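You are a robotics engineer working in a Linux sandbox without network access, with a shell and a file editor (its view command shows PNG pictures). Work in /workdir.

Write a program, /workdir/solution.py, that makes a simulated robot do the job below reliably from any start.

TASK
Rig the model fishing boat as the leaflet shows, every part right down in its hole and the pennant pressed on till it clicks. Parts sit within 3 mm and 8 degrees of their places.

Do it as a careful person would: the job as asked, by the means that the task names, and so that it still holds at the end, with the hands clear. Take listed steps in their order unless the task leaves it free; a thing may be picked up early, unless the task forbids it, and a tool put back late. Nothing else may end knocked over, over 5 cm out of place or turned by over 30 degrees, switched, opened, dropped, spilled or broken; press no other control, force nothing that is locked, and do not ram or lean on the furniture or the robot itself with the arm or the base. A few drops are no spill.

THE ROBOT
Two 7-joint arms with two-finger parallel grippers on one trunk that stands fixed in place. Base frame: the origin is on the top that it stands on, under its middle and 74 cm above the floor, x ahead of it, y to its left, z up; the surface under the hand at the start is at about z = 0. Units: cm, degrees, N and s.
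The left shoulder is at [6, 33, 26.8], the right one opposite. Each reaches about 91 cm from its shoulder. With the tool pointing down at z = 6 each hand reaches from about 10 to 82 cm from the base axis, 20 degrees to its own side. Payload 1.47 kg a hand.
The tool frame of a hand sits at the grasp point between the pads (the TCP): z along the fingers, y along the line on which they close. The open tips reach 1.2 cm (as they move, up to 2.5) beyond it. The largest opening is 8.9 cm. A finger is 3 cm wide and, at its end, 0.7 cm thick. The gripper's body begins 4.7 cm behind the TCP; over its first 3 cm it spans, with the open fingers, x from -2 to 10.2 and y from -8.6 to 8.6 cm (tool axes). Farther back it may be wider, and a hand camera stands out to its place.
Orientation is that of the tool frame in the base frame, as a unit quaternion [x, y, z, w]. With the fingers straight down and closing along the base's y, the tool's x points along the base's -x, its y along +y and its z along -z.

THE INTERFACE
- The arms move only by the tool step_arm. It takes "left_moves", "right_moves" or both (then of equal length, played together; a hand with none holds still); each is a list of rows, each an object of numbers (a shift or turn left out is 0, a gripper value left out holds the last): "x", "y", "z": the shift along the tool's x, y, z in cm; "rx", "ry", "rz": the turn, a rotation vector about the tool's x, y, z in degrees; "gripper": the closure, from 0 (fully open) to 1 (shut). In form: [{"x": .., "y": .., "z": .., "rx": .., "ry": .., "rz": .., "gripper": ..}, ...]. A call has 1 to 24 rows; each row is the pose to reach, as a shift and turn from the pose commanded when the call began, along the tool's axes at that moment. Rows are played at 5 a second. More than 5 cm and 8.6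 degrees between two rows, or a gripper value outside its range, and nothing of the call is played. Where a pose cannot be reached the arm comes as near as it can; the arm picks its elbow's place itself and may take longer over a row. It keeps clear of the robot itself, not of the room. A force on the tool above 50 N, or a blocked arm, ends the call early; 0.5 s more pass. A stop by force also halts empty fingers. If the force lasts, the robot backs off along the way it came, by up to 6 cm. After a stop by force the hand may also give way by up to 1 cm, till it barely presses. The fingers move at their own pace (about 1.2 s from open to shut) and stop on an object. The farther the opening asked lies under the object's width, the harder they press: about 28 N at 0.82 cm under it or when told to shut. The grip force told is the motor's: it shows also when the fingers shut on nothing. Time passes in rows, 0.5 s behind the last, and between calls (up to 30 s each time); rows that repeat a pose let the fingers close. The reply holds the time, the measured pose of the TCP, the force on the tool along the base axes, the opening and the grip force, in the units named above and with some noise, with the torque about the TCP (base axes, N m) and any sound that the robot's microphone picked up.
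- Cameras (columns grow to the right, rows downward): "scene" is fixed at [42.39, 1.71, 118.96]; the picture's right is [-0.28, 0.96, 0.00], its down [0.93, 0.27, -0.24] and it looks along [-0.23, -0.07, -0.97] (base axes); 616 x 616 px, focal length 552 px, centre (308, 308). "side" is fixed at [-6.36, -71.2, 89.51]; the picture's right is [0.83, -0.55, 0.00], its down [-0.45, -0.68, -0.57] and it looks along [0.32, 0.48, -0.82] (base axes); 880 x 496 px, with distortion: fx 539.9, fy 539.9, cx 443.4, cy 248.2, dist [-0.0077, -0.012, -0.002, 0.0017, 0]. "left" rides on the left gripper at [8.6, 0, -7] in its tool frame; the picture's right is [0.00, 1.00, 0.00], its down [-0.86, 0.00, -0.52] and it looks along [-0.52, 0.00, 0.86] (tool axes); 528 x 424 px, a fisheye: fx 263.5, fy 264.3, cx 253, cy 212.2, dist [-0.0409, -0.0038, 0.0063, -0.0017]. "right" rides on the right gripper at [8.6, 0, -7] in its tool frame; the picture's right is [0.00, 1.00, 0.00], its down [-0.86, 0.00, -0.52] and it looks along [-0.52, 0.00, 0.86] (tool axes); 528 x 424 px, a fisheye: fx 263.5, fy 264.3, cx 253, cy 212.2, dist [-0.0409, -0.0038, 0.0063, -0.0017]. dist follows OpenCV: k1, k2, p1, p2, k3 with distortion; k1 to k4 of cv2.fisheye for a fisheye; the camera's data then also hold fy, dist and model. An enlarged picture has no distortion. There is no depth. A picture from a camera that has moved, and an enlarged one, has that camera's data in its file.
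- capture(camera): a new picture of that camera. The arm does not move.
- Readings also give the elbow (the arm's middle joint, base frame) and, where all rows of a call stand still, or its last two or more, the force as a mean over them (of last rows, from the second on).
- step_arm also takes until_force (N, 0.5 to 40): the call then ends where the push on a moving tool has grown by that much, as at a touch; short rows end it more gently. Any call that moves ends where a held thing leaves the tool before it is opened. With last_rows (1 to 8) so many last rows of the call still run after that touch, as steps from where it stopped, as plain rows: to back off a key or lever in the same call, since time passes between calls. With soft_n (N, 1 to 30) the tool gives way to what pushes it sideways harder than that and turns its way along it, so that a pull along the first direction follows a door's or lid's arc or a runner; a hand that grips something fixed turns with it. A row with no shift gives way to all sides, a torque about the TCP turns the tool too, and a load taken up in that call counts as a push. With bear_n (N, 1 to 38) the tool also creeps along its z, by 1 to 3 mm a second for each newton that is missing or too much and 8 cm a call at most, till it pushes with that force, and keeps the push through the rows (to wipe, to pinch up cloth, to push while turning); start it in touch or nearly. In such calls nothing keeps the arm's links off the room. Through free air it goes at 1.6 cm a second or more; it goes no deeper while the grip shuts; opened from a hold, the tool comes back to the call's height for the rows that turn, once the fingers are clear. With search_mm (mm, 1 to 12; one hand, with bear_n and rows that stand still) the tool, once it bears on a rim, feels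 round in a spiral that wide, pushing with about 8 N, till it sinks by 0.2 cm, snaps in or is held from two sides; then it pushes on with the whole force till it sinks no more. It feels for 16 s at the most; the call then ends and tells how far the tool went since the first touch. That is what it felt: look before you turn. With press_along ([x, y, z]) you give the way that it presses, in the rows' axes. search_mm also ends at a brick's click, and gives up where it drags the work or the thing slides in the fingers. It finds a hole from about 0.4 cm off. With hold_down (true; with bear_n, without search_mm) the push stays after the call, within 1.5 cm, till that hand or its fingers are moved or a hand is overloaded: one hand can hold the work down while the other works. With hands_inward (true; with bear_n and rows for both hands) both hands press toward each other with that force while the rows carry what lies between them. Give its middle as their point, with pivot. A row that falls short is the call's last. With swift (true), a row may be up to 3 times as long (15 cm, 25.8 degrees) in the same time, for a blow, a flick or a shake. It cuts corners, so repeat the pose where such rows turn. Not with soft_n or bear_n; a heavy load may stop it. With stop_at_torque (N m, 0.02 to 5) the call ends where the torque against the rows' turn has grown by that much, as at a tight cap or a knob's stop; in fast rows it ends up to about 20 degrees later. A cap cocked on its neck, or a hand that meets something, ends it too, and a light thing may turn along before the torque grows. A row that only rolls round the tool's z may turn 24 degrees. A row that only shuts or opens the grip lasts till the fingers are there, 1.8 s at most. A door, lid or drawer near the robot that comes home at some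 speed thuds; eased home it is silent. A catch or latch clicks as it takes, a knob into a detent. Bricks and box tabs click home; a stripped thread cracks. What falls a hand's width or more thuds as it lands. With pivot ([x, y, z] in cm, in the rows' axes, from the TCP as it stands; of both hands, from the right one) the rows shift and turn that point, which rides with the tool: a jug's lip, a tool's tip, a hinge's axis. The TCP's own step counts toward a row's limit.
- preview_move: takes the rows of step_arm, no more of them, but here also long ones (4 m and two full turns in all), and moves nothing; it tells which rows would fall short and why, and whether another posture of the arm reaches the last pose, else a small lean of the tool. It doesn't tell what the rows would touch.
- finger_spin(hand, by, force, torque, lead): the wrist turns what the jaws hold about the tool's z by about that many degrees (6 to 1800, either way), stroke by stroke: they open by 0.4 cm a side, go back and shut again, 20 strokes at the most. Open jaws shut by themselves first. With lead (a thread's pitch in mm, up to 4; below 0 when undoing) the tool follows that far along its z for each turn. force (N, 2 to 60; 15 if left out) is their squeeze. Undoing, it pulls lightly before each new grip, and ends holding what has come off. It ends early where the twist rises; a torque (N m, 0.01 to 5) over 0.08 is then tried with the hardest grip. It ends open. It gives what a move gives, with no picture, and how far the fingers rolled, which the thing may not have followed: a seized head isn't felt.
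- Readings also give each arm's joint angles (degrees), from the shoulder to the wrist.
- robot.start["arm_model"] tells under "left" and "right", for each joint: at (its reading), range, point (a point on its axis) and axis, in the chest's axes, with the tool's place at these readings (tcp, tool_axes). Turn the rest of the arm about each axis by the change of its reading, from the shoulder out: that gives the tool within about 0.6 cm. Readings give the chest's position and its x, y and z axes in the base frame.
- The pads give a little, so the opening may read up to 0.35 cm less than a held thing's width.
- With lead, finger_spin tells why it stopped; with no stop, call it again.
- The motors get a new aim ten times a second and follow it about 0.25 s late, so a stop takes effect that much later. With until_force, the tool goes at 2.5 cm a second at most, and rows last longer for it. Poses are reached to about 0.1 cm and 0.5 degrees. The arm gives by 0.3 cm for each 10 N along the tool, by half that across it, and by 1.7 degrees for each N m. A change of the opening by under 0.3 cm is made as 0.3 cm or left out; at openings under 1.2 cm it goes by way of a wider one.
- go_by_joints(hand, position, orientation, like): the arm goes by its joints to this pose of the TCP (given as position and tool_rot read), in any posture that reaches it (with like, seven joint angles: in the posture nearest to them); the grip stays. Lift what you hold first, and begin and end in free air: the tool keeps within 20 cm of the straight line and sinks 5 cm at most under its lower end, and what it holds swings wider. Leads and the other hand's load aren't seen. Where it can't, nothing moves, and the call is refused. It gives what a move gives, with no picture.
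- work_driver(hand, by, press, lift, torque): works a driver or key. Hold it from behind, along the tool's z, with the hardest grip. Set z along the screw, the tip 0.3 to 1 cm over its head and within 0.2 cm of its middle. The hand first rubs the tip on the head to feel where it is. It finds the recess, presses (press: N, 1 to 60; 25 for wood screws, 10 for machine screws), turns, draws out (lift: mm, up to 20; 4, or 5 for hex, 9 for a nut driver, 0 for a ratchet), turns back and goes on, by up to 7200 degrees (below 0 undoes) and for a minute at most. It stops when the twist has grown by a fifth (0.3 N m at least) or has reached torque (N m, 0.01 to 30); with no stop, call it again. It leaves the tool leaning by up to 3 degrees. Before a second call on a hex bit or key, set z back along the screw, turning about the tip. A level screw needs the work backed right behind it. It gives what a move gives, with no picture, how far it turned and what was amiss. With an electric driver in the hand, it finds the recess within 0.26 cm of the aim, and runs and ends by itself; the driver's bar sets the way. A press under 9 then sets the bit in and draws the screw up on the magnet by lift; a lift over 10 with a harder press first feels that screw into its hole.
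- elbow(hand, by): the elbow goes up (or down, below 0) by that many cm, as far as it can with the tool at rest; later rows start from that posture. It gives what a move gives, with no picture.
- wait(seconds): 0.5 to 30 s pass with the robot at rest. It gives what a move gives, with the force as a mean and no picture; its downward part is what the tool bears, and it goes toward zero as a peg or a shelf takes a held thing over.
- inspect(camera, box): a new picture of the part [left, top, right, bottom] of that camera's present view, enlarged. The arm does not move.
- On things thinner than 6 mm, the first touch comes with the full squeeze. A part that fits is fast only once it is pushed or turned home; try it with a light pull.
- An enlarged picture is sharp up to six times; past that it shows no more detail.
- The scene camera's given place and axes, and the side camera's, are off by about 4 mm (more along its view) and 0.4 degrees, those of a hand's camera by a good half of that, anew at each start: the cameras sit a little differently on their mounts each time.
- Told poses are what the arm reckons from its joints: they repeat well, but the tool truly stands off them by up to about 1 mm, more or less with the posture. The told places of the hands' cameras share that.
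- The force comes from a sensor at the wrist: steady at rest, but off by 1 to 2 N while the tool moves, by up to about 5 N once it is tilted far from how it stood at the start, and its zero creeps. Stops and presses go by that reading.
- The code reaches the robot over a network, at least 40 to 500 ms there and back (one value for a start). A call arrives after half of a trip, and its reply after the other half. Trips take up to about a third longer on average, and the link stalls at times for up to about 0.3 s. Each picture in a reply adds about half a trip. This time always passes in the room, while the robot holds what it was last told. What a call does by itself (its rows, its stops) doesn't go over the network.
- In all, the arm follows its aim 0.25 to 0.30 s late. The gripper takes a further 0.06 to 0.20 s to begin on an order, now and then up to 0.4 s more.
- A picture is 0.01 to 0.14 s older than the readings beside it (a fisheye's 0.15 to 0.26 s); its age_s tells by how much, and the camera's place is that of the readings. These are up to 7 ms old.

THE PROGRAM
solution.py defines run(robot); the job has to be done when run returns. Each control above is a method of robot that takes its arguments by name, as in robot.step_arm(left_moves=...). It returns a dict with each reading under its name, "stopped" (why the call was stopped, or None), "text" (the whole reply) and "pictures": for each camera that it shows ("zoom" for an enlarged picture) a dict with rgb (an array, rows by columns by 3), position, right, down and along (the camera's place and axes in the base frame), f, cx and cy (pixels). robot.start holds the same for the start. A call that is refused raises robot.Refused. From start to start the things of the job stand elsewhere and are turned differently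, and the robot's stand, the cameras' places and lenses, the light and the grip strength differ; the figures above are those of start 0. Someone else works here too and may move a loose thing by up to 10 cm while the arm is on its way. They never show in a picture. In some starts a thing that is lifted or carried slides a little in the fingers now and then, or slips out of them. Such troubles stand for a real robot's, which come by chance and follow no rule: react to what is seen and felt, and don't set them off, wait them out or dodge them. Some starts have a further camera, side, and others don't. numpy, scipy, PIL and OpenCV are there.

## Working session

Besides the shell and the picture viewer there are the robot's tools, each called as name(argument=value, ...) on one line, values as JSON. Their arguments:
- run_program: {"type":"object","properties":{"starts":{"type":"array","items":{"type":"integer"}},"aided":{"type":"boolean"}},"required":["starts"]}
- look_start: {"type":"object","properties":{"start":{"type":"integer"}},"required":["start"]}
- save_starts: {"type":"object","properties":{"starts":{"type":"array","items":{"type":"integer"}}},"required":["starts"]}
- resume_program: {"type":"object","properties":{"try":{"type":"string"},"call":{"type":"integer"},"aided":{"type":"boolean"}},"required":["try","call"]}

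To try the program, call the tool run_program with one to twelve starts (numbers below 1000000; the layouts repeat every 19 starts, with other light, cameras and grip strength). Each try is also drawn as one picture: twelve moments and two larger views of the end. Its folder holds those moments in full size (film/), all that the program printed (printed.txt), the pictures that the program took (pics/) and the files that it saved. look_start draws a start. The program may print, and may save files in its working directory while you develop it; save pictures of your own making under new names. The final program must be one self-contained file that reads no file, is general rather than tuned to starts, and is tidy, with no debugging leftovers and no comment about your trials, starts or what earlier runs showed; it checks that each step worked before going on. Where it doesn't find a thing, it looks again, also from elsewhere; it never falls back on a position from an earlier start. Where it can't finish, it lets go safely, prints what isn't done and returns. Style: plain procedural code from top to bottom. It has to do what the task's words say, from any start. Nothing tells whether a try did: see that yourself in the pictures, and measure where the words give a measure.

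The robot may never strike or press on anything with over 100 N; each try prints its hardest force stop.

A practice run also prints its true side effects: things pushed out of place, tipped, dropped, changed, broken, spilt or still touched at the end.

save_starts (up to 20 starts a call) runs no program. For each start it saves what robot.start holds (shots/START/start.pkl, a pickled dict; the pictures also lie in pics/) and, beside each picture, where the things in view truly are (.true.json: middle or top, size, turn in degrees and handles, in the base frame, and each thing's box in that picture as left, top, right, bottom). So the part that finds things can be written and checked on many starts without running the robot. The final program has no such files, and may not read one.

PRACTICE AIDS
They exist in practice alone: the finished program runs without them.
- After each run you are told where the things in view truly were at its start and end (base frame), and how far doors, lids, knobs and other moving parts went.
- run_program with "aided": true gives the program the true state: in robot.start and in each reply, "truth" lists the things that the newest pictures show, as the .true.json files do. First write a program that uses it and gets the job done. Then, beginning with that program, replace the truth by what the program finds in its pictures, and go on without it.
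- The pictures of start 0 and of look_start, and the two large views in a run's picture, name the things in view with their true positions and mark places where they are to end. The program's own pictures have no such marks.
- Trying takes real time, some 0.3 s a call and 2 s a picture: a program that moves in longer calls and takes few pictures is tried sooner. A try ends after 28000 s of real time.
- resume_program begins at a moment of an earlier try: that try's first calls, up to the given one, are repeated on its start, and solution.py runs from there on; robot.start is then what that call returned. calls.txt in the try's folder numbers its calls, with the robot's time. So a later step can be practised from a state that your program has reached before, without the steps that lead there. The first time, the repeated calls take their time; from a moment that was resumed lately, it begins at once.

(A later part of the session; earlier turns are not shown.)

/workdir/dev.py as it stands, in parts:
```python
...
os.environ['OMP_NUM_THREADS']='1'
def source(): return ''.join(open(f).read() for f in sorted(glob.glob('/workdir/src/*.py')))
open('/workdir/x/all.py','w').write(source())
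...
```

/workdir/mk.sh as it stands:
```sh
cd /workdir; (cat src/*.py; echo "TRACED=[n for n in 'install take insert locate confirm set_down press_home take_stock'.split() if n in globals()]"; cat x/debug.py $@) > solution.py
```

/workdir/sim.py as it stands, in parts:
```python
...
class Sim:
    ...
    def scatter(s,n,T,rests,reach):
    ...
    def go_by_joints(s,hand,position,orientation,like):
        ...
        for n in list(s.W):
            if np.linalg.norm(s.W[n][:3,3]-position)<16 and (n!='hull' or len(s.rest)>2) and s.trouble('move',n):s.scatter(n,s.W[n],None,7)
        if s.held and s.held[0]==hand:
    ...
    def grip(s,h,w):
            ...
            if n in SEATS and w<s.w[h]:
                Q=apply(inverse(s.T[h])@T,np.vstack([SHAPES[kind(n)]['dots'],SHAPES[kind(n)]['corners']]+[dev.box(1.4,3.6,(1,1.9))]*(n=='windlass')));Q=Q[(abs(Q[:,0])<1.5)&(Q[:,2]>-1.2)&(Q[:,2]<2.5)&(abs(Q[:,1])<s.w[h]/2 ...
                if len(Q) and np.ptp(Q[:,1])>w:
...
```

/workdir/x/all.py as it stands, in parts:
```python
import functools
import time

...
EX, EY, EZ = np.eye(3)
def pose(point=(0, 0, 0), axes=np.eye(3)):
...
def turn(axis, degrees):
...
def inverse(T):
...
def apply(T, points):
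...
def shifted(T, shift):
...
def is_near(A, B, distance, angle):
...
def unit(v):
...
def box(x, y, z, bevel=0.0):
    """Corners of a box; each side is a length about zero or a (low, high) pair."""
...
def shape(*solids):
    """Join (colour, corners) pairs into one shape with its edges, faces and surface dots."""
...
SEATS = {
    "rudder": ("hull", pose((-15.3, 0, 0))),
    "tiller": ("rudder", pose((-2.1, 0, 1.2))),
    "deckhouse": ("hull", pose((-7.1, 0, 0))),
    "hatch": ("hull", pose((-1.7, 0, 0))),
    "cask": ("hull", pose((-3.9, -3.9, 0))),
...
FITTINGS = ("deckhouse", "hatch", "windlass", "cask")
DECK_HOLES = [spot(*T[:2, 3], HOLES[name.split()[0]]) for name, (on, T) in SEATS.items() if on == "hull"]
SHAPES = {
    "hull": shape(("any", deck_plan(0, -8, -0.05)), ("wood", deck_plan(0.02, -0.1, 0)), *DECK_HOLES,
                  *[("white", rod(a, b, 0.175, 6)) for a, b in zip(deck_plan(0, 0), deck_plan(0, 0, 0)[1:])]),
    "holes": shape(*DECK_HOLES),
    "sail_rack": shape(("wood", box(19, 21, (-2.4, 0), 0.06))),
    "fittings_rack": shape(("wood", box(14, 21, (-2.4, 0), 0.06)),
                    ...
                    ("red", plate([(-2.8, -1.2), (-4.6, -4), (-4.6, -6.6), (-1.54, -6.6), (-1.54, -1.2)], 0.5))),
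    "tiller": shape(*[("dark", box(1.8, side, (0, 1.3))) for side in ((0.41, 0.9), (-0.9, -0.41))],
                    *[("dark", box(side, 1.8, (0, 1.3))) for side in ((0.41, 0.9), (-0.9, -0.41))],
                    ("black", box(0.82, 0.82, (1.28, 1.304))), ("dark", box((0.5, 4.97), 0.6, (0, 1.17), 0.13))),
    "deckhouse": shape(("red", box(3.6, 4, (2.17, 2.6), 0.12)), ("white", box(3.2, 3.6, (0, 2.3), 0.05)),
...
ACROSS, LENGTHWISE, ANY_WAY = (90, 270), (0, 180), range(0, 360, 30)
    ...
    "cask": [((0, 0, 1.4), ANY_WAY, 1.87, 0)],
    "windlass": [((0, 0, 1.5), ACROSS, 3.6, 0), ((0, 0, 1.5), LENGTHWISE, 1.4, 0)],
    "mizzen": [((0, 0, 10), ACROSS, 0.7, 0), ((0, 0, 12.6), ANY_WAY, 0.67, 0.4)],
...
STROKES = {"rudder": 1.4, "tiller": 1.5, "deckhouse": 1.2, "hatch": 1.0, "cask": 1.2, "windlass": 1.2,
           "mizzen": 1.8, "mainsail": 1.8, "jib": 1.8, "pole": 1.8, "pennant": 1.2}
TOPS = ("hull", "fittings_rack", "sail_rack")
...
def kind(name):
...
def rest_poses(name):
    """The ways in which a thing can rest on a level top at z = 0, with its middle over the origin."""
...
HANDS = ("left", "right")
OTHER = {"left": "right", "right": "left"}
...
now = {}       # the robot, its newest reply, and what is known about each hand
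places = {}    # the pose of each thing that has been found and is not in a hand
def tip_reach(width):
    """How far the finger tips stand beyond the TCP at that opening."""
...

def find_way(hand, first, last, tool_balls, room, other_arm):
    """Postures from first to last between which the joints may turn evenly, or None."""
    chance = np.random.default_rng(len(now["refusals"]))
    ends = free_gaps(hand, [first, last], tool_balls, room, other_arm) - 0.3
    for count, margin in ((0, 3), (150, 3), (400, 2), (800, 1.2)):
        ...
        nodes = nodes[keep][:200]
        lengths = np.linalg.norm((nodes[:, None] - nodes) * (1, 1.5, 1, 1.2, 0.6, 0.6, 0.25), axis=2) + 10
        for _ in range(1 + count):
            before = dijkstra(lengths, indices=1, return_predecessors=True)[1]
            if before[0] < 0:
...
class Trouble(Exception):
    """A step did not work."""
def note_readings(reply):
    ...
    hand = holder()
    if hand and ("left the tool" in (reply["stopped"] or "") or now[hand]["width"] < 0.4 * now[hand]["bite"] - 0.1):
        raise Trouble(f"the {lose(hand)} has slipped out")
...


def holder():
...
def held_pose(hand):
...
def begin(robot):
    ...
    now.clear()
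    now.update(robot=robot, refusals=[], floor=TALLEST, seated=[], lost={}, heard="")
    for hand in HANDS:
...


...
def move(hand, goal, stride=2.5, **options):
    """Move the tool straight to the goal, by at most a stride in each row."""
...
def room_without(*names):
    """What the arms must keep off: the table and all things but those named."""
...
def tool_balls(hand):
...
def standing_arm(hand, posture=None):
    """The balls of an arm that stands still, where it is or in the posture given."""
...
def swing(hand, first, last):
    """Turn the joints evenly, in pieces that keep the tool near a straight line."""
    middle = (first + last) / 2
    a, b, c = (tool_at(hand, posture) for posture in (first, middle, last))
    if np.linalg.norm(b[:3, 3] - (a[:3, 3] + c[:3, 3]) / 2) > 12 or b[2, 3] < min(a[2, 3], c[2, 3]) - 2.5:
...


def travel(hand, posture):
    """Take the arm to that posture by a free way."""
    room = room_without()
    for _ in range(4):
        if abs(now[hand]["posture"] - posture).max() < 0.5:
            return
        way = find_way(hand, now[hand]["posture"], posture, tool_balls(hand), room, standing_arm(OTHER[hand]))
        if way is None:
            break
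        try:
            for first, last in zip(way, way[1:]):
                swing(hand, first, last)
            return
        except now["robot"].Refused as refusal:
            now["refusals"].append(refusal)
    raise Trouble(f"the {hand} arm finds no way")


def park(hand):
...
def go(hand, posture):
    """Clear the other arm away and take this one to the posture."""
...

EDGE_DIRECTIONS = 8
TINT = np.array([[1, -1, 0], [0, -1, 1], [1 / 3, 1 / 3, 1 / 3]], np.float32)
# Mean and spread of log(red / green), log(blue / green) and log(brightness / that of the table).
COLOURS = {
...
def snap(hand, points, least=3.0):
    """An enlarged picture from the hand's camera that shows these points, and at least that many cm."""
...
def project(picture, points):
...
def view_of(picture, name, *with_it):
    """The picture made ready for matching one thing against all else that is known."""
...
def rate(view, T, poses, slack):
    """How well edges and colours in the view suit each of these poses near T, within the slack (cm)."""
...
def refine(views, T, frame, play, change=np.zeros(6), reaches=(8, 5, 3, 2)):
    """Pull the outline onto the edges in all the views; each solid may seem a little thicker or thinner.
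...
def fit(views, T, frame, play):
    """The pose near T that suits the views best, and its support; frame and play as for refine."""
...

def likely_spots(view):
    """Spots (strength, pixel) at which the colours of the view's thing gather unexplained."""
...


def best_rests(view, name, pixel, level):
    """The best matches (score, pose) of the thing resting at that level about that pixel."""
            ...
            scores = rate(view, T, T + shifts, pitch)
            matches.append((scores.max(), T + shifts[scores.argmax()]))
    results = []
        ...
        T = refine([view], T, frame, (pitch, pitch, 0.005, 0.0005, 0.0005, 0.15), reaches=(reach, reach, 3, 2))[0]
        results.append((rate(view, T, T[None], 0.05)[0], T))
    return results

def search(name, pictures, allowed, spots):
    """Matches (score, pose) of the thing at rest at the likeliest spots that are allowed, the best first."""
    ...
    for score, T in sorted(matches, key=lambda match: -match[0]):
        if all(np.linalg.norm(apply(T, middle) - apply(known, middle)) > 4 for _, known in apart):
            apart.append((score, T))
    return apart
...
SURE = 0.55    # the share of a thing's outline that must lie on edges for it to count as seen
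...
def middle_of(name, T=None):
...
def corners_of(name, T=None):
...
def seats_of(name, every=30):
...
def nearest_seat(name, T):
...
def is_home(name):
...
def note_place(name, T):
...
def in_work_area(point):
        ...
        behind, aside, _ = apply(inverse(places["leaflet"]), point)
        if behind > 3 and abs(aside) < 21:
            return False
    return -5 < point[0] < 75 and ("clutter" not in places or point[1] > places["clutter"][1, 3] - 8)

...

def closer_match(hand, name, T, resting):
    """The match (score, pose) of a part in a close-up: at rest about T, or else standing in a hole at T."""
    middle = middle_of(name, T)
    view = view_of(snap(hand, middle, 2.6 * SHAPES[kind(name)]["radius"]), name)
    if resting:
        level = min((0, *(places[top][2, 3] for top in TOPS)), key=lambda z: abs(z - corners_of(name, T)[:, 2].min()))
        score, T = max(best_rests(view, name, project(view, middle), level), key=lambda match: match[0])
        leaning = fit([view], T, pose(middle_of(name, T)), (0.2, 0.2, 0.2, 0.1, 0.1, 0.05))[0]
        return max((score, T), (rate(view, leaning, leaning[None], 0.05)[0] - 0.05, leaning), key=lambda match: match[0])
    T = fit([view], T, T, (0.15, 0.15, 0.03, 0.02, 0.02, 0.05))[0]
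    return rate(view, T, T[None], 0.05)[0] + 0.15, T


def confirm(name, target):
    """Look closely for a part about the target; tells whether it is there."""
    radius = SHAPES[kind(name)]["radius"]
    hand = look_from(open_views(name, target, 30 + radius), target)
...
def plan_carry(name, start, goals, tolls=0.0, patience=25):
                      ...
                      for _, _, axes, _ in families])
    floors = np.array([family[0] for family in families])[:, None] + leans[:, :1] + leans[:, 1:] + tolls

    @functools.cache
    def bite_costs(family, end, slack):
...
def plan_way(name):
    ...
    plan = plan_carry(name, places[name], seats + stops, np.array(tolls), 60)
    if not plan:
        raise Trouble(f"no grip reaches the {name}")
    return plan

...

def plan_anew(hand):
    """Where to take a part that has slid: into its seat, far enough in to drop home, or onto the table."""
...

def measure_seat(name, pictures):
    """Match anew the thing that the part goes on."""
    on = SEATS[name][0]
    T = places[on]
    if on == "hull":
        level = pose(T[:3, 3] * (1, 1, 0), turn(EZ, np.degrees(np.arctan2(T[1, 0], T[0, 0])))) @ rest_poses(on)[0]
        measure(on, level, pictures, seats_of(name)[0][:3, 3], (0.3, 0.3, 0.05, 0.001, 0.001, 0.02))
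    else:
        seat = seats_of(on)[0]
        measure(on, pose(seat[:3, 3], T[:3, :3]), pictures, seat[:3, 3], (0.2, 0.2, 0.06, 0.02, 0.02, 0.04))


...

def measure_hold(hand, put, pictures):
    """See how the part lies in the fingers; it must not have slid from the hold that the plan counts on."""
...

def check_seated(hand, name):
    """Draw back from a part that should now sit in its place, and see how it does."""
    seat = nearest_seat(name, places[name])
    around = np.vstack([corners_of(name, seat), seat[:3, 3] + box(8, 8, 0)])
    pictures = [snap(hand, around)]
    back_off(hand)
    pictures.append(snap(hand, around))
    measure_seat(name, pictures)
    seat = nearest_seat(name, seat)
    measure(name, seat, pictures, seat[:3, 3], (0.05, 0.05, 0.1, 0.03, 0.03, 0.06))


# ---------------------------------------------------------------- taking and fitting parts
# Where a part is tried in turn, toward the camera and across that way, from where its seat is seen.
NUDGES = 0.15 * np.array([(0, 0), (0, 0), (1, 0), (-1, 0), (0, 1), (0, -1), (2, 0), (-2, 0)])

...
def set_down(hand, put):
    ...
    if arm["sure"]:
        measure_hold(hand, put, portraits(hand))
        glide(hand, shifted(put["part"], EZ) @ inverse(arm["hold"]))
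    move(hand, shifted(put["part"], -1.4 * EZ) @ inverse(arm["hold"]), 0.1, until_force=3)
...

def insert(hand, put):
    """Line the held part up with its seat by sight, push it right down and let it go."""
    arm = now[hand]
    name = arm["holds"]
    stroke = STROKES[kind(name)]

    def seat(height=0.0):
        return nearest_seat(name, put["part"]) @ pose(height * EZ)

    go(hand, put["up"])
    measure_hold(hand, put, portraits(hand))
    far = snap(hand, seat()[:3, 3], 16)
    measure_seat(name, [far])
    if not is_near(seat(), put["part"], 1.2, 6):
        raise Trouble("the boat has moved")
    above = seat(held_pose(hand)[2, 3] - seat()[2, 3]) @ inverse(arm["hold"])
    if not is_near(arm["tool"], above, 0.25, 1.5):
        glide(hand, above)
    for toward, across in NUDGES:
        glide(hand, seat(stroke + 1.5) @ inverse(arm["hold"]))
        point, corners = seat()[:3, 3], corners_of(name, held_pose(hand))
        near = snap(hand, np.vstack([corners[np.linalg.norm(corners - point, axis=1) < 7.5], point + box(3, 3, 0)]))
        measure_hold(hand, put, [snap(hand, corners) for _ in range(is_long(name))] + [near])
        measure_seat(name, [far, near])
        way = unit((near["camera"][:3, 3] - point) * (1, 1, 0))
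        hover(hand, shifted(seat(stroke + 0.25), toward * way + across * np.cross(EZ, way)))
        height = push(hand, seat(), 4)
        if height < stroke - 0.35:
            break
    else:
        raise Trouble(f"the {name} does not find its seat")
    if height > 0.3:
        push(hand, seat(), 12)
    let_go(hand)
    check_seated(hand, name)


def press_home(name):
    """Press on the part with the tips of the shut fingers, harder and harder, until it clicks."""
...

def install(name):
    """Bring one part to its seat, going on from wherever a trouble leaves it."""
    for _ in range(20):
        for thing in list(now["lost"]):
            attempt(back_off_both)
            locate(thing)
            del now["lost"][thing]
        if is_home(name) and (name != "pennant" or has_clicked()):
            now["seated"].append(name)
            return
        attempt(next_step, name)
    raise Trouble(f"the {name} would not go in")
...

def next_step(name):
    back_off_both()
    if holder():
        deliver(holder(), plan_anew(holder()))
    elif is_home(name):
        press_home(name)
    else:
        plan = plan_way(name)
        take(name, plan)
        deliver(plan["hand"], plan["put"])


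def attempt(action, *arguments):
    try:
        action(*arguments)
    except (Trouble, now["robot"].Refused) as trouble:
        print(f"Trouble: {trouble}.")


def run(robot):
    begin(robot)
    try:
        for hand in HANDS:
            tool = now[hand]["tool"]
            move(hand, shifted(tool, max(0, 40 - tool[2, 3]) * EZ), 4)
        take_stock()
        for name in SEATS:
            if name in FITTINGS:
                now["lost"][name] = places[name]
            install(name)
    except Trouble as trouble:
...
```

```bash
cd /workdir && cat > ed.py <<'E'
import glob
def sub(a,b,n=1):
    hits=[f for f in sorted(glob.glob('/workdir/src/*.py')) if a in open(f).read()]
    assert len(hits)==1,(len(hits),a)
    s=open(hits[0]).read();assert s.count(a)==n,(s.count(a),a);open(hits[0],'w').write(s.replace(a,b))
def fn(name,text):
    import re
    for f in sorted(glob.glob('/workdir/src/*.py')):
        s=open(f).read();m=re.search(r'^def '+name+r'\(.*?(?=^\n\n|\Z)',s,re.S|re.M)
        if m:
            open(f,'w').write(s[:m.start()]+(text.strip('\n')+'\n'+s[m.end():] if text else s[m.end()+2:]));return
    raise Exception(name)
E
python3 - <<'E'
from ed import *
sub('''"tiller": shape(*[("dark", box(1.8, side, (0, 1.3))) for side in ((0.41, 0.9), (-0.9, -0.41))],
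                    *[("dark", box(side, 1.8, (0, 1.3))) for side in ((0.41, 0.9), (-0.9, -0.41))],
                    ("black", box(0.82, 0.82, (1.28, 1.304))), ("dark", box((0.5, 4.97), 0.6, (0, 1.17), 0.13))),''',
'''"tiller": shape(("dark", box(1.77, 1.77, (0, 1.3), 0.03)), ("black", box(0.8, 0.8, (-0.004, 1.304))),
                    ("dark", box((0.5, 4.97), 0.58, (0.06, 1.24), 0.12))),''')
sub('((0, 0, 1.5), ACROSS, 3.6, 0), ((0, 0, 1.5), LENGTHWISE, 1.4, 0)','((0, 0, 1.35), ACROSS, 3.3, 0), ((0, 0, 1.35), LENGTHWISE, 1.3, 0)')
# ways
sub('''def find_way(hand, first, last, tool_balls, room, other_arm):
    """Postures from first to last between which the joints may turn evenly, or None."""
    chance = np.random.default_rng(len(now["refusals"]))
''','''def find_way(hand, first, last, tool_balls, room, other_arm, direct):
    """Postures from first to last between which the joints may turn evenly, or None."""
    chance = now["chance"]
''')
sub('''axis=2) + 10
''','''axis=2) + 10
        lengths[:2, :2] *= direct
''')
sub('refusals=[], ','chance=np.random.default_rng(0), setbacks=0, ')
sub('middle = (first + last) / 2\n','middle = first + (last - first) * now["chance"].uniform(0.4, 0.6)\n')
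fn('travel','''
def travel(hand, posture):
    """Take the arm to that posture by a free way; where the robot refuses one, by another."""
    room, other_arm = room_without(), standing_arm(OTHER[hand])
    for refusals in range(6):
        if abs(now[hand]["posture"] - posture).max() < 0.5:
            return
        way = find_way(hand, now[hand]["posture"], posture, tool_balls(hand), room, other_arm, refusals == 0)
        if way is None:
            break
        with contextlib.suppress(now["robot"].Refused):
            for first, last in zip(way, way[1:]):
                swing(hand, first, last)
            return
    raise Trouble(f"the {hand} arm finds no way")
''')
sub('import functools\n','import contextlib\nimport functools\n')
sub('''leans[:, 1:] + tolls
''','''leans[:, 1:] + tolls
    floors += 0.5 * min(now["setbacks"] // 2, 4) * now["chance"].uniform(-1, 1, (len(families), 1))
''')
sub('''        results.append((rate(view, T, T[None], 0.05)[0], T))''','''        results.append((rate(view, T, T[None], 0.05)[0] + UPRIGHT * (T[2, 2] - 1), T))''')
sub('''matches.append((scores.max(), T''','''matches.append((scores.max() + UPRIGHT * rest[2, 2], T''')
sub('EDGE_DIRECTIONS = 8\n','EDGE_DIRECTIONS = 8\nUPRIGHT = 0.04    # how much an upright match is favoured over a lying one\n')
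sub('''        if all(np.linalg.norm(apply(T, middle) - apply(known, middle)) > 4 for _, known in apart):
''','''        point = apply(T, middle)
        if allowed(point) and all(np.linalg.norm(point - apply(known, middle)) > 4 for _, known in apart):
''')
sub('behind > 3 and','behind > 1 and')
sub('''return -5 < point[0] < 75 and ("clutter" not in places or point[1] > places["clutter"][1, 3] - 8)''',
'''return -5 < point[0] < 75 and (places["clutter"][1, 3] - 8 if "clutter" in places else -80) < point[1] < 100''')
fn('closer_match','''
def closer_match(hand, name, T, resting):
    """The match (score, pose) of a part in a close-up: at rest about T, or else more or less in a hole at T."""
    middle = middle_of(name, T)
    view = view_of(snap(hand, middle, 2.6 * SHAPES[kind(name)]["radius"] + 1), name)
    if resting:
        level = min((0, *(places[top][2, 3] for top in TOPS)), key=lambda z: abs(z - corners_of(name, T)[:, 2].min()))
        score, T = max(best_rests(view, name, project(view, middle), level), key=lambda match: match[0])
        askew = fit([view], T, pose(middle_of(name, T)), (0.2, 0.2, 0.2, 0.12, 0.12, 0.05))[0]
    else:
        askew = fit([view], shifted(T, STROKES[kind(name)] * EZ), T, (0.2, 0.2, 0.2, 0.06, 0.06, 0.05))[0]
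        T = fit([view], T, T, (0.15, 0.15, 0.03, 0.02, 0.02, 0.05))[0]
        score = rate(view, T, T[None], 0.05)[0] + 0.15
    askew_score = -np.inf if is_near(askew, T, 0.6, 5) else rate(view, askew, askew[None], 0.05)[0] - 0.08
    return max((score, T), (askew_score, askew), key=lambda match: match[0])
''')
fn('plan_anew','''
def plan_anew(hand, to_seat):
    """Where to take a part that has slid: into its seat, far enough in to drop home, or onto the table."""
    name, axes = now[hand]["holds"], held_pose(hand)[:3, :3]
    corners = corners_of(name, pose(axes=axes))
    as_held = pose(-np.r_[corners.mean(0)[:2], corners[:, 2].min()], axes)
    seats = seats_of(name) if to_seat else []
    for goals in (seats, [shifted(T, 0.4 * EZ) for T in seats],
                  resting_places(name, rest_poses(name)), resting_places(name, [as_held, shifted(as_held, EZ)])):
        put = goals and best_station(hand, goals)
        if put:
            return put
    raise Trouble(f"the {name} cannot be put anywhere as it is held")
''')
sub('''    if not plan:
        raise''','''    if not plan:
        now["lost"][name] = places[name]
        raise''')
fn('measure','''
def measure(name, guess, pictures, point, play, *wider_plays):
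    """Match a standing thing anew, trusting the last picture most; its play is about the point, in base axes."""
    views = [view_of(picture, name) for picture in pictures]
    T, support = widening_fit(views, guess, pose(point), play, wider_plays)
    if support < SURE:
        now["lost"][name] = guess
        raise Trouble(f"the {name} is not where it should be")
    note_place(name, refine(views[-1:], T, pose(point), (0.06, 0.06, 0.01, 0.001, 0.001, 0.002))[0])
''')
sub('''def likely_spots(''','''def widening_fit(views, T, frame, play, wider_plays):
    """A fit within the play or, where that is poor, a clearly better one within the wider plays."""
    T, support = fit(views, T, frame, play)
    for number, wider in enumerate(wider_plays):
        if support < (0.72 if number else 0.86):
            other = fit(views, T, frame, wider)
            T, support = other if other[1] > support + 0.08 else (T, support)
    return T, support


def likely_spots(''')
sub('''    "holes": shape(*DECK_HOLES),\n''','')
fn('measure_seat','''
def measure_seat(name, pictures):
    """Match anew the hull or, for the part that goes on top of it, the mast."""
    if SEATS[name][0] == "mainsail":
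        foot = seats_of("mainsail")[0][:3, 3]
        measure("mainsail", pose(foot, places["mainsail"][:3, :3]), pictures, foot, (0.2, 0.2, 0.06, 0.02, 0.02, 0.04))
    else:
        T = places["hull"]
        level = pose(T[:3, 3] * (1, 1, 0), turn(EZ, np.degrees(np.arctan2(T[1, 0], T[0, 0])))) @ rest_poses("hull")[0]
        measure("hull", level, pictures, seats_of(name)[0][:3, 3], (0.3, 0.3, 0.03, 0.001, 0.001, 0.02))
''')
fn('measure_hold','''
def measure_hold(hand, put):
    """See how the part lies in the fingers; it must not have slid from the hold that the plan counts on."""
    arm = now[hand]
    name = arm["holds"]
    views = [view_of(picture, name) for picture in portraits(hand)]
    pads = arm["tool"] @ pose((0, 0, tip_reach(arm["width"]) - 1))
    slides = np.outer((0.5, 1, 1, 2, 3, 1), (0.4, 0.04, 0.4, 0.015, 0.15, 0.06))
    T, support = widening_fit(views, arm["tool"] @ put["hold"], pads, (0.08, 0.06, 0.05, 0.01, 0.015, 0.03), slides)
    arm["sure"] = support > SURE
    arm["hold"] = inverse(arm["tool"]) @ T
    if not arm["sure"] or not is_near(inverse(arm["hold"]), inverse(put["hold"]), 0.35, 4):
        raise Trouble(f"the {name} has slid in the fingers")
''')
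sub('measure_hold(hand, put, portraits(hand))\n        glide','measure_hold(hand, put)\n        glide')
fn('check_seated','''
def check_seated(hand, name):
    """Draw back from a part that should now sit in its place, and see how it does."""
    seat = nearest_seat(name, places[name])
    around = np.vstack([corners_of(name, seat), seat[:3, 3] + box(10, 10, 0)])
    pictures = [snap(hand, around)]
    back_off(hand)
    pictures.append(snap(hand, around))
    measure_seat(name, pictures)
    seat = nearest_seat(name, seat)
    measure(name, seat, pictures, seat[:3, 3], (0.05, 0.05, 0.05, 0.03, 0.03, 0.06), (0.2, 0.2, 0.8, 0.06, 0.06, 0.1))
''')
sub('''NUDGES = 0.15 * np.array([(0, 0), (0, 0), (1, 0), (-1, 0), (0, 1), (0, -1), (2, 0), (-2, 0)])''',
'''NUDGES = 0.14 * np.array([(0, 0), (0, 0), (1, 0), (-1, 0), (0, 1), (0, -1), (2, 0), (-2, 0),
                          (1, 1), (-1, -1), (1, -1), (-1, 1), (3, 0), (-3, 0)])''')
fn('insert','''
def insert(hand, put):
    """Line the held part up with its seat by sight, push it right down and let it go."""
    arm = now[hand]
    name = arm["holds"]
    stroke = STROKES[kind(name)]

    def seat(height=0.0):
        return nearest_seat(name, put["part"]) @ pose(height * EZ)

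    deep_enough = put["part"][2, 3] - seat()[2, 3] + 0.35
    go(hand, put["up"])
    measure_hold(hand, put)
    far = snap(hand, seat()[:3, 3], 18)
    measure_seat(name, [far])
    if not is_near(seat(), put["part"], 1.2, 6):
        raise Trouble("the boat has moved")
    above = seat(held_pose(hand)[2, 3] - seat()[2, 3]) @ inverse(arm["hold"])
    if not is_near(arm["tool"], above, 0.25, 1.5):
        glide(hand, above)
    for toward, across in NUDGES:
        glide(hand, seat(stroke + 1.5) @ inverse(arm["hold"]))
        measure_hold(hand, put)
        near = snap(hand, seat()[:3, 3], 14)
        measure_seat(name, [far, near])
        way = unit((near["camera"] - seat())[:3, 3] * (1, 1, 0))
        hover(hand, shifted(seat(stroke + 0.25), toward * way + across * np.cross(EZ, way)))
        height = push(hand, seat(), 4)
        if 0.2 < height < stroke - 0.35:
            height = push(hand, seat(), 10)
        if height < deep_enough:
            measure_hold(hand, put)
            let_go(hand)
            check_seated(hand, name)
            return
    arm["sure"] = False
    raise Trouble(f"the {name} does not find its seat")
''')
fn('install','''
def install(name):
    """Bring one part to its seat, going on from wherever a trouble leaves it."""
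    troubles = []
    while now["lost"] or not is_home(name) or name == "pennant" and not has_clicked():
        now["setbacks"] = sum(map(bool, troubles))
        if len(troubles) > 24 or len(troubles) > 4 and len(set(troubles[-5:])) == 1:
            raise Trouble(f"the {name} would not go in")
        troubles.append(attempt(next_step, name))
    now["seated"].append(name)
''')
fn('back_off_both','')
fn('next_step','''
def next_step(name):
    for hand in HANDS:
        back_off(hand)
    for thing in list(now["lost"]):
        locate(thing)
        del now["lost"][thing]
    if holder():
        deliver(holder(), plan_anew(holder(), now[holder()]["sure"]))
    elif not is_home(name):
        plan = plan_way(name)
        take(name, plan)
        deliver(plan["hand"], plan["put"])
    elif name == "pennant" and not has_clicked():
        press_home(name)
''')
fn('attempt','''
def attempt(action, *arguments):
    """Do the action; tells what went wrong, if anything did."""
    try:
        action(*arguments)
    except (Trouble, now["robot"].Refused) as trouble:
        print(f"Trouble: {trouble}.")
        return str(trouble)
    return None


def withdraw(hand):
    """Put down what the hand still holds and take it clear of the work."""
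    back_off(hand)
    if now[hand]["holds"]:
        set_down(hand, plan_anew(hand, False))
    park(hand)
''')
fn('run','''
def rig():
    for hand in HANDS:
        tool = now[hand]["tool"]
        move(hand, shifted(tool, max(0, 40 - tool[2, 3]) * EZ), 4)
    take_stock()
    for name in SEATS:
        if name in FITTINGS:
            now["lost"][name] = places[name]
        install(name)


def run(robot):
    begin(robot)
    attempt(rig)
    for hand in HANDS * 3:
        attempt(withdraw, hand)
    missing = [name for name in SEATS if name not in now["seated"]]
    print(f"Not done: {', '.join(missing)}." if missing else "The boat is rigged.")
''')
s=open('sim.py').read().replace("+[dev.box(1.4,3.6,(1,1.9))]*(n=='windlass')","")
s=s.replace("s.scatter(n,s.W[n],None,7)","s.scatter(n,s.W[n],None if n=='hull' else [T for T in dev.rest_poses(n) if T[2,2]>.9] or dev.rest_poses(n),7)")
open('sim.py','w').write(s)
E
python3 - <<'E'
from dev import *
for n in SEATS:print(n,[T[2,:3].round(2).tolist() for T in rest_poses(n)])
E
cat > ss.sh <<'E'
# ss.sh "args1" "args2" : two offline sims, short report
i=0; for a in "$@"; do i=$((i+1)); timeout 560 python3 sim.py $a > /tmp/s$i.txt 2>&1 & done; wait
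i=0; for a in "$@"; do i=$((i+1)); echo "== $a"; grep -i 'trouble\|RESULT\|!!\|Error\|rigged\|Not done\|File' /tmp/s$i.txt | uniq -c | cut -c5-110 | head -30; done
E
sh mk.sh; sh ss.sh "7 slide=mainsail,jib" "4 drop=mizzen,cask slide=pole,hatch move=hull,tiller"
```

```text
rudder [[-0.0, -1.0, 0.05], [-0.0, 1.0, 0.05], [-0.94, -0.0, 0.33], [0.95, -0.0, -0.3]]
tiller [[-0.02, -0.0, 1.0], [-0.02, -0.0, -1.0], [-0.15, 0.99, 0.0], [-0.15, -0.99, 0.0], [1.0, -0.0, 0.0]]
deckhouse [[-0.0, -0.0, -1.0], [-1.0, -0.0, 0.09], [-0.0, 1.0, 0.09], [-0.81, 0.02, 0.59], [-0.0, 0.81, 0.58], [0.0, 0.0, 1.0]]
hatch [[-0.0, -0.0, -1.0], [0.0, 0.0, 1.0], [0.92, -0.0, 0.39], [1.0, -0.0, 0.0], [-0.0, 0.92, 0.39], [-0.0, 1.0, 0.0]]
cask [[-0.0, -1.0, 0.0], [-0.0, -0.0, -1.0], [0.0, 0.0, 1.0]]
windlass [[1.0, -0.0, -0.07], [-0.0, -0.0, -1.0], [0.0, 0.0, 1.0], [-0.0, -0.82, 0.58], [-0.0, -0.98, -0.2]]
mizzen [[0.05, 1.0, -0.03], [0.05, -1.0, -0.03]]
mainsail [[0.04, 1.0, -0.02], [0.04, -1.0, -0.02]]
jib [[-0.06, 1.0, -0.08], [-0.06, -1.0, -0.08]]
pole 1 [[-0.0, -1.0, -0.02]]
pole 2 [[-0.0, -1.0, -0.02]]
pennant [[0.16, -0.99, 0.0], [0.16, 0.99, 0.0], [0.32, -0.05, 0.95], [0.26, -0.04, -0.96]]
== 7 slide=mainsail,jib
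  2   !!SLID
  1 The boat is rigged.
  1 RESULT 7 missing [] bumps 0 calls 329
== 4 drop=mizzen,cask slide=pole,hatch move=hull,tiller
  1   !!PUT tiller [ 18.49 -24.6    0.01] [-0.02 -0.    1.  ]
  1 Trouble: the tiller is not where it should be.
  1   !!PUT hull [37.98 -2.03  8.  ] [0. 0. 1.]
  1   !!SLID
  1 Trouble: the hatch has slid in the fingers.
  1 Trouble: the hull is not where it should be.
  1   !!PUT cask [47.67 -3.61  1.25] [0. 0. 1.]
  1 Trouble: the cask has slipped out.
  1   !!PUT mizzen [23.92 15.59  0.76] [ 0.05 -1.   -0.03]
  1 Trouble: the mizzen has slipped out.
  5 Trouble: no grip reaches the mizzen.
  1 Trouble: the mizzen would not go in.
  1 Not done: mizzen, mainsail, jib, pole 1, pole 2, pennant.
  1 RESULT 4 missing ['mizzen', 'mainsail', 'jib', 'pole 1', 'pole 2', 'pennant'] bumps 0 calls 265
```

run_program(starts=[4,7,1])

```text
start 4: the program ran to its end; ended at 575 s after 259 calls; force stops 0; side effects: none; picture: runs/020_start4/film.png
truly, at the start (base frame, cm): model boat hull middle [31.3, 1.4, 4.0], turned 95.0 degrees; red mainsail middle [37.7, 30.3, 11.1], turned -124.0 degrees; white jib middle [33.5, 34.0, 8.8], turned -124.0 degrees; yellow mizzen sail middle [27.2, 34.6, 8.2], turned -124.0 degrees; fishing pole middle [27.9, 45.3, 9.8], turned -124.0 degrees; fishing pole middle [32.5, 42.2, 9.8], turned -124.0 degrees; deckhouse middle [40.3, -18.7, 1.9], turned 13.0 degrees; hatch cover middle [49.5, -28.1, 1.2], turned -20.0 degrees; windlass middle [18.4, -38.8, 1.6], turned -35.0 degrees; little cask middle [47.3, -42.9, 1.8], turned 36.0 degrees; rudder middle [21.9, 36.6, 5.1], turned -124.0 degrees; tiller middle [26.5, -29.3, 3.1], turned -86.0 degrees; blue pennant middle [27.0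, -36.3, 3.4], turned -86.0 degrees; brown gift bottle middle [39.0, -49.5, 8.3], turned -76.0 degrees; yellow gift bottle middle [39.0, -58.3, 8.3], turned -76.0 degrees; leaflet middle [63.5, 0.9, 13.3], turned -92.0 degrees
truly, at the end (base frame, cm): model boat hull middle [31.2, 1.4, 4.0], turned 94.0 degrees; red mainsail middle [37.7, 30.3, 11.1], turned -124.0 degrees; white jib middle [33.5, 34.0, 8.8], turned -124.0 degrees; yellow mizzen sail middle [27.2, 34.6, 8.2], turned -124.0 degrees; fishing pole middle [27.9, 45.3, 9.8], turned -124.0 degrees; fishing pole middle [32.5, 42.2, 9.8], turned -124.0 degrees; deckhouse middle [47.1, 16.0, 1.9], turned -90.0 degrees; hatch cover middle [46.6, -30.8, 1.2], turned -68.0 degrees; windlass middle [18.4, -38.8, 1.6], turned -35.0 degrees; little cask middle [45.9, -45.8, 0.9], turned 55.0 degrees; rudder middle [32.4, -15.9, 6.0], turned 90.0 degrees; tiller middle [32.3, -14.0, 9.8], turned 92.0 degrees; blue pennant middle [27.0, -36.3, 3.4], turned -86.0 degrees; bottle carrier middle [26.0, -77.0, 11.2], turned -90.0 degrees; yellow gift bottle middle [22.0, -58.3, 8.3], turned -100.0 degrees; yellow gift bottle middle [30.5, -58.3, 8.3], turned -88.0 degrees

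start 7: the program ran to its end; ended at 1784 s after 717 calls; force stops 0; side effects: none; picture: runs/020_start7/film.png
truly, at the start (base frame, cm): model boat hull middle [23.9, 11.1, 4.0], turned -147.0 degrees; red mainsail middle [33.6, 40.8, 11.1], turned -122.0 degrees; white jib middle [29.3, 44.3, 8.8], turned -122.0 degrees; yellow mizzen sail middle [23.0, 44.7, 8.2], turned -122.0 degrees; fishing pole middle [23.3, 55.4, 9.8], turned -122.0 degrees; fishing pole middle [28.0, 52.5, 9.8], turned -122.0 degrees; deckhouse middle [32.7, -11.3, 1.9], turned -26.0 degrees; hatch cover middle [47.9, -20.7, 1.2], turned 84.0 degrees; windlass middle [25.1, -12.8, 1.6], turned 49.0 degrees; little cask middle [18.2, -14.9, 1.8], turned -29.0 degrees; rudder middle [17.7, 46.5, 5.1], turned -122.0 degrees; tiller middle [23.2, -23.5, 3.1], turned -82.0 degrees; blue pennant middle [24.2, -30.5, 3.4], turned -82.0 degrees; leaflet middle [59.4, 14.8, 13.3], turned -75.0 degrees; fittings rack middle [30.6, -26.0, 1.7], turned -82.0 degrees; brown gift bottle middle [39.0, -39.5, 8.3], turned -76.0 degrees
truly, at the end (base frame, cm): model boat hull middle [23.8, 11.1, 4.0], turned -147.0 degrees; red mainsail middle [26.0, 12.6, 16.7], turned -147.0 degrees; white jib middle [37.9, -2.2, 0.3], turned -87.0 degrees; yellow mizzen sail middle [36.0, 19.1, 13.8], turned -147.0 degrees; fishing pole middle [23.2, 55.2, 9.8], turned -123.0 degrees; fishing pole middle [27.8, 52.2, 9.8], turned -123.0 degrees; deckhouse middle [29.7, 15.0, 8.7], turned 33.0 degrees; hatch cover middle [25.2, 12.1, 8.2], turned 32.0 degrees; windlass middle [17.1, 6.8, 8.4], turned -147.0 degrees; little cask middle [24.9, 16.5, 8.6], turned 152.0 degrees;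 rudder middle [38.2, 20.5, 6.0], turned -147.0 degrees; tiller middle [36.8, 19.5, 9.9], turned -147.0 degrees; blue pennant middle [24.2, -30.5, 3.4], turned -82.0 degrees; bottle carrier middle [26.0, -67.0, 11.2], turned -90.0 degrees; short divider middle [35.4, -92.5, 3.6], turned -90.0 degrees

start 1: the program ran to its end; ended at 877 s after 449 calls; force stops 0; side effects: none; picture: runs/020_start1/film.png
truly, at the start (base frame, cm): model boat hull middle [29.8, 26.9, 4.0], turned 16.0 degrees; red mainsail middle [30.8, 52.1, 11.1], turned -126.0 degrees; white jib middle [26.7, 55.9, 8.8], turned -126.0 degrees; yellow mizzen sail middle [20.5, 56.6, 8.2], turned -126.0 degrees; fishing pole middle [21.4, 67.4, 9.8], turned -126.0 degrees; fishing pole middle [25.9, 64.1, 9.8], turned -126.0 degrees; deckhouse middle [43.7, 9.5, 1.7], turned 140.0 degrees; hatch cover middle [39.9, 12.3, 1.2], turned 12.0 degrees; windlass middle [45.5, -12.2, 1.6], turned 41.0 degrees; little cask middle [18.1, -15.6, 1.8], turned -63.0 degrees; rudder middle [15.2, 58.8, 5.1], turned -126.0 degrees; tiller middle [30.5, 2.3, 3.1], turned -88.0 degrees; blue pennant middle [30.7, -4.7, 3.4], turned -88.0 degrees; fittings rack middle [37.6, -1.0, 1.7], turned -88.0 degrees; sail rack middle [24.4, 57.8, 1.2], turned -126.0 degrees; leaflet middle [63.6, 22.2, 13.3], turned -91.0 degrees
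truly, at the end (base frame, cm): model boat hull middle [28.3, 27.0, 4.0], turned 18.0 degrees; red mainsail middle [25.7, 26.2, 16.7], turned 18.0 degrees; white jib middle [49.8, 55.9, 8.2], turned 17.0 degrees; yellow mizzen sail middle [14.3, 22.4, 13.8], turned 18.0 degrees; fishing pole middle [21.2, 67.2, 9.8], turned -126.0 degrees; fishing pole middle [25.6, 63.9, 9.8], turned -126.0 degrees; deckhouse middle [21.5, 24.8, 8.7], turned -162.0 degrees; hatch cover middle [26.6, 26.4, 8.2], turned -162.0 degrees; windlass middle [35.8, 29.4, 8.4], turned -162.0 degrees; little cask middle [25.8, 22.1, 8.6], turned 140.0 degrees; rudder middle [11.9, 21.6, 6.0], turned 18.0 degrees; tiller middle [13.5, 22.2, 9.9], turned 18.0 degrees; blue pennant middle [30.7, -4.7, 3.4], turned -88.0 degrees; short divider middle [35.4, -82.5, 3.6], turned -90.0 degrees; short divider middle [40.0, -82.5, 3.6], turned -90.0 degrees; bottle carrier middle [26.0, -57.0, 11.2], turned -90.0 degrees
```

```bash
cd /workdir && cat > sm.py <<'E'
# sm.py RUN.START [from-regex [max lines [width]]] [-v]: compact summary of printed.txt
import sys,re,glob
V='-v' in sys.argv;A=[a for a in sys.argv[1:] if a!='-v']
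f=A[0] if '/' in A[0] else glob.glob('runs/%s_*t%s/printed.txt'%(A[0].split('.')[0].zfill(3),A[0].split('.')[1]))[0]
N=lambda s:[float(x) for x in re.findall(r'-?\d+\.?\d*',s)]
g=lambda v,d=2:','.join((f'%.{d}f'%x).replace('0.','.',1) if abs(x)<1 else f'%.{d}f'%x for x in v)
out=[''];last=None;call=0
for l in open(f):
    l=l.rstrip();t=l.split()
    if not t:continue
    if t[0].startswith('fit'):
        key=(t[1],l[l.index('p['):l.index(']')]);s=float(l.split('sup ')[1][:4])
        if key!=last and (V or s<.7):out[-1]+=f' {t[0][3:]}:{t[1][:3]}{g([s])}'
        last=key
    elif t[0][0]=='#':
        call=t[0]
        if 'left the' in l or 'short' in l or 'heard' in l or ('stopped' in l and 'FORCE' not in l):out[-1]+=f' {call}!'+('slip' if 'left the' in l else 'short' if 'short' in l else l[l.index('heard'):][:20] if 'heard' in l else 'stop')
    elif t[0]=='OFF':n=N(l);out[-1]+=f' <{g(n[3:6])}>'
    elif t[0]=='SEAT':n=N(l[l.index('['):]);out[-1]+=f" SEAT{'' if 'True' in l else '-NO'} {g(n[:3])} r{g(n[3:],0)}"
    elif t[0]=='PLAN':out[-1]+=' ['+re.sub(r' tcp.*','',l[re.search(' (left|right)',l).start()+1:])+(' to '+g(N(l.split('to')[-1]),0) if N(l.split('to')[-1])[2]<7 else '')+']'
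    elif t[0]=='CLOSER':
        n=N(l[l.index(' p',12+len(t[1])):])
        if V or n[1]>.8:out[-1]+=f' C(p{n[0]:.0f} {n[1]} {g(n[2:5],1)} up{n[7]:.1f})'
    elif t[0]=='search':
        if V:out.append(l)
    elif t[0]=='>':
        if t[1]=='install':out.append(f'{call} '+' '.join(t[2:]))
        elif t[1] in('set_down','press_home'):out[-1]+=' '+t[1]
    elif t[0]=='REFUSED':out[-1]+=' REFUSED'
    else:out.append(f' {call} '+l.replace('Trouble: the','!'))
if len(A)>1:out=out[next(i for i,l in enumerate(out) if re.search(A[1],l)):]
for l in out[:int(A[2]) if len(A)>2 else 45]:
    if l:print(l[:int(A[3]) if len(A)>3 else 330])
E
for s in 4 7 1; do echo == $s; python3 sm.py 20.$s . 32; done
```

```text
== 4
#24 rudder [77s] [right 3.3 lean 15 15 w 3.4] <-.02,.01,1.51> <.06,-.05,1.56> <-.06,.14,1.55> <.03,-.15,1.53> <-.18,-.03,1.55> <.14,.02,1.50> <.01,.23,1.49> <.08,-.35,1.44> <-.16,.12,1.43> <.25,-.17,1.54> <.13,.15,.16> SEAT -.01,-.03,-.00 r0,-3,-0
#110 tiller [247s] [left 1.6 lean 0 3 w 1.8] <-.00,-.03,-.04> SEAT -.01,.04,.06 r-0,0,-0
#136 deckhouse [304s] C(p50 1.22 40.5,-19.3,1.8 up0.1) 57:dec.39 [right 3.0 lean 5 36 w 3.6 to 45,16,2] set_down C(p56 1.18 46.4,16.1,1.8 up0.1) 63:dec.31 64:dec.35 [left 1.9 lean 25 60 w 3.6] 65:dec.62 66:dec.65 68:hul.32
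 #175 ! hull is not where it should be. 71:hul.32
 #193 ! hull is not where it should be. 74:hul.33
 #211 ! hull is not where it should be. 76:hul.33
 #230 ! hull is not where it should be. 78:hul.32
 #248 ! hull is not where it should be.
 #248 ! deckhouse would not go in. set_down
 #259 Not done: deckhouse, hatch, cask, windlass, mizzen, mainsail, jib, pole 1, pole 2, pennant.
 #259 END 742s
== 7
#23 rudder [78s] [left 3.5 lean 15 15 w 3.4] <.01,.04,1.33> <.05,.09,1.24> <.05,.16,1.21> <-.02,-.14,1.37> <-.16,-.04,1.39> <.05,.02,.01> SEAT -.02,.03,.06 r0,-2,-0
#76 tiller [207s] [left 1.1 lean 0 2 w 1.8] 20:til.68 <-.06,-.05,-.15> SEAT -.02,.01,.05 r0,0,0
#99 deckhouse [261s] C(p40 1.33 32.8,-11.4,1.2 up1.0) [right 0.6 lean 15 15 w 3.6] 31:dec.65 <.01,.01,.07> SEAT .04,.00,-.06 r0,0,0
#128 hatch [324s] C(p51 1.21 47.8,-20.6,1.0 up1.0) [left 1.1 lean 0 0 w 4] 41:hat.66 <-.02,-.03,.76> <.00,-.01,.74> <-.09,-.03,.81> <.07,.06,-.16> SEAT .01,.01,.01 r-0,-0,-1
#174 cask [429s] C(p68 1.22 18.3,-15.0,1.2 up1.0) [left 1.2 lean 15 15 w 1.87] <-.04,.03,-.11> SEAT .00,.07,.08 r0,2,-0
#200 windlass [497s] C(p79 1.23 25.2,-12.7,1.2 up1.0) [left 0.8 lean 0 0 w 3.3] <.07,.01,.89> <.08,.06,-.15> SEAT .01,-.00,-.04 r1,-1,1
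#231 mizzen [582s] [left 0.9 lean 17 15 w 0.7] 98:hul.60 <-.04,-.04,-.03> SEAT -.02,-.01,.01 r-0,-2,0
#259 mainsail [651s] [left 0.6 lean 13 15 w 0.88] <.01,.07,-.08> SEAT -.02,-.02,.01 r0,-2,-0
#285 jib [718s] [left 0.8 lean 15 15 w 0.2] <.02,-.02,1.79> <-.02,-.01,.18> 133:jib.63 SEAT-NO -.19,.11,-.78 r1,0,-1 [left 0.8 lean 15 15 w 0.2]
 #326 ! left hand has met something. [left 0.8 lean 15 15 w 0.2]
 #331 ! left hand has met something. [right 0.7 lean 15 15 w 0.2] 138:jib.63 139:jib.53 147:jib.60
 #349 ! jib has slid in the fingers. 152:jib.67 160:jib.65 <.03,.01,2.23> 164:jib.68 <-.02,.02,2.19> 172:jib.66 <-.19,.02,2.10> 180:jib.62 <.14,.04,.49> <.14,.04,.49> <-.01,-.14,2.14> 191:jib.65 <.05,.09,2.19> 199:jib.64 <-.31,.06,2.13> 207:jib.64 <.29,-.04,2.18> 211:jib.67 <-.18,-.11,2.13> 219:jib.66 <.17,.15,1.95> 222:jib.63 <
 #458 ! jib does not find its seat. set_down C(p185 0.95 38.8,-2.5,2.3 up-0.3) [right 18.9 lean 11 11 w 3 to 43,-5,1] 245:jib.21
 #469 ! jib is not where it should be. C(p188 1.19 36.9,.2,.8 up-0.1) 247:jib.63 248:jib.59 [right 18.5 lean 5 5 w 3 to 25,-14,1] set_down C(p196 1.25 25.2,-14.1,.8 up-0.1) C(p197 1.26 25.2,-14.1,.8 up-0.1) [right 18.8 lean 26 26 w 3 to 43,-5,1] set_down REFUSED REFUSED REFUSED REFUSED REFUSED REFUSED
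 #503 ! right arm finds no way. set_down REFUSED REFUSED REFUSED REFUSED REFUSED REFUSED
 #503 ! right arm finds no way. set_down REFUSED REFUSED REFUSED REFUSED REFUSED REFUSED
 #503 ! right arm finds no way. set_down REFUSED REFUSED REFUSED REFUSED REFUSED REFUSED
 #524 ! right arm finds no way. set_down REFUSED C(p203 1.24 43.3,-5.6,.8 up-0.1) C(p204 1.24 43.3,-5.6,.8 up-0.1) [right 16.8 lean 5 5 w 3 to 43,-5,1] set_down
 #551 ! jib has slid in the fingers. set_down C(p212 1.22 34.5,-7.2,.8 up-0.1) C(p213 1.23 34.5,-7.2,.8 up-0.1) [right 18.1 lean 11 11 w 3 to 43,-5,1] set_down
 #572 ! jib has slid in the fingers. set_down C(p221 1.22 39.3,-8.3,.8 up-0.1) [left 16.8 lean 11 11 w 3 to 18,-9,1] set_down 280:jib.65
 #596 ! jib has slid in the fingers. set_down C(p229 1.24 44.2,-.8,.8 up-0.1) C(p230 1.23 44.2,-.8,.8 up-0.1) [left 16.6 lean 5 5 w 3 to 41,3,1] set_down C(p236 1.22 41.5,3.3,.8 up-0.1) C(p237 1.22 41.5,3.3,.8 up-0.1) [right 17.1 lean 20 20 w 3 to 19,-5,1] set_down C(p243 1.17 18.8,-4.5,.8 up-0.1) [right 16.8 lean 5 5 w 3 to 43,
 #673 ! jib has slipped out. C(p253 1.21 43.4,-5.7,.8 up-0.1) C(p254 1.21 43.4,-5.7,.8 up-0.1) [right 17.5 lean 11 11 w 3 to 32,-3,1] set_down C(p260 1.25 31.7,-3.1,.8 up-0.1) C(p261 1.25 31.7,-3.0,.8 up-0.1) 312:jib.26 [right 17.0 lean 11 11 w 3 to 29,-11,1] set_down
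 #705 ! jib has slid in the fingers.
 #705 ! jib would not go in. set_down
 #717 Not done: jib, pole 1, pole 2, pennant.
 #717 END 2222s
== 1
#37 rudder [118s] [left 3.7 lean 15 15 w 3.4] <-.02,.01,-.06> SEAT -.02,.02,.02 r0,-2,0
#60 tiller [188s] [right 2.3 lean 15 13 w 1.8] <.01,.02,.03> SEAT .03,-.03,-.06 r0,2,0
#86 deckhouse [245s] C(p35 1.14 44.1,9.0,1.6 up0.1) [left 4.4 lean 10 75 w 4] 25:hul.63 27:hul.56 <.02,-.04,.93> 30:hul.58 <.07,-.06,.31> <.08,-.03,.25> SEAT -.01,-.02,.00 r0,-0,-0
#124 hatch [340s] C(p48 1.19 39.8,12.4,1.0 up1.0) [right 1.0 lean 0 0 w 4] 35:hat.63 36:hat.56 37:hat.69 40:hat.67 <-.11,-.01,.09> SEAT -.02,-.01,-.01 r0,0,0
#153 cask [406s] C(p59 1.23 17.9,-15.6,1.2 up1.0) [left 1.3 lean 15 15 w 1.87] <.02,-.06,1.35> <.01,.03,1.32> <.05,-.11,1.34> <.03,.13,1.32> <.18,.03,1.28> <-.13,-.03,.13> SEAT -.04,.03,.03 r-1,-1,-0
#211 windlass [521s] C(p80 1.24 45.3,-12.1,1.2 up1.0) [left 0.7 lean 0 0 w 3.3] 79:win.60 <-.15,.06,.10> 85:win.65
 #231 ! windlass has slid in the fingers. 91:win.67
 #237 ! windlass has slid in the fingers. <-.04,.03,.86> <.01,.03,.82> <.02,.04,-.20> SEAT -.01,-.02,-.03 r-0,-2,0
#261 mizzen [637s] [left 1.1 lean 16 15 w 0.67] <-.02,.04,-.05> SEAT -.07,.03,.07 r-0,-2,-0
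#288 mainsail [710s] [left 0.7 lean 17 15 w 0.88] <-.01,-.02,-.12> SEAT -.04,.03,-.00 r-0,-2,-0
#313 jib [776s] [left 0.9 lean 15 15 w 0.2] <.05,-.01,1.52> <.08,-.04,.83> <.08,-.02,.83> 142:hul.67
 #347 ! left hand has met something. <-.02,.00,.71> <-.01,.01,.71> 151:hul.66 <-.01,-.01,1.63> 154:hul.67
 #374 ! left hand has met something. <.01,.01,.69> <.01,.01,.70>
 #393 ! left hand has met something. <.07,.02,.79> <-.07,-.02,.65>
 #412 ! left hand has met something. <.09,-.04,.67> <.08,-.03,.66> <.06,.02,1.42> <.04,.03,.67>
 #440 ! left hand has met something.
 #440 ! jib would not go in. set_down
 #449 Not done: jib, pole 1, pole 2, pennant.
 #449 END 1166s
```

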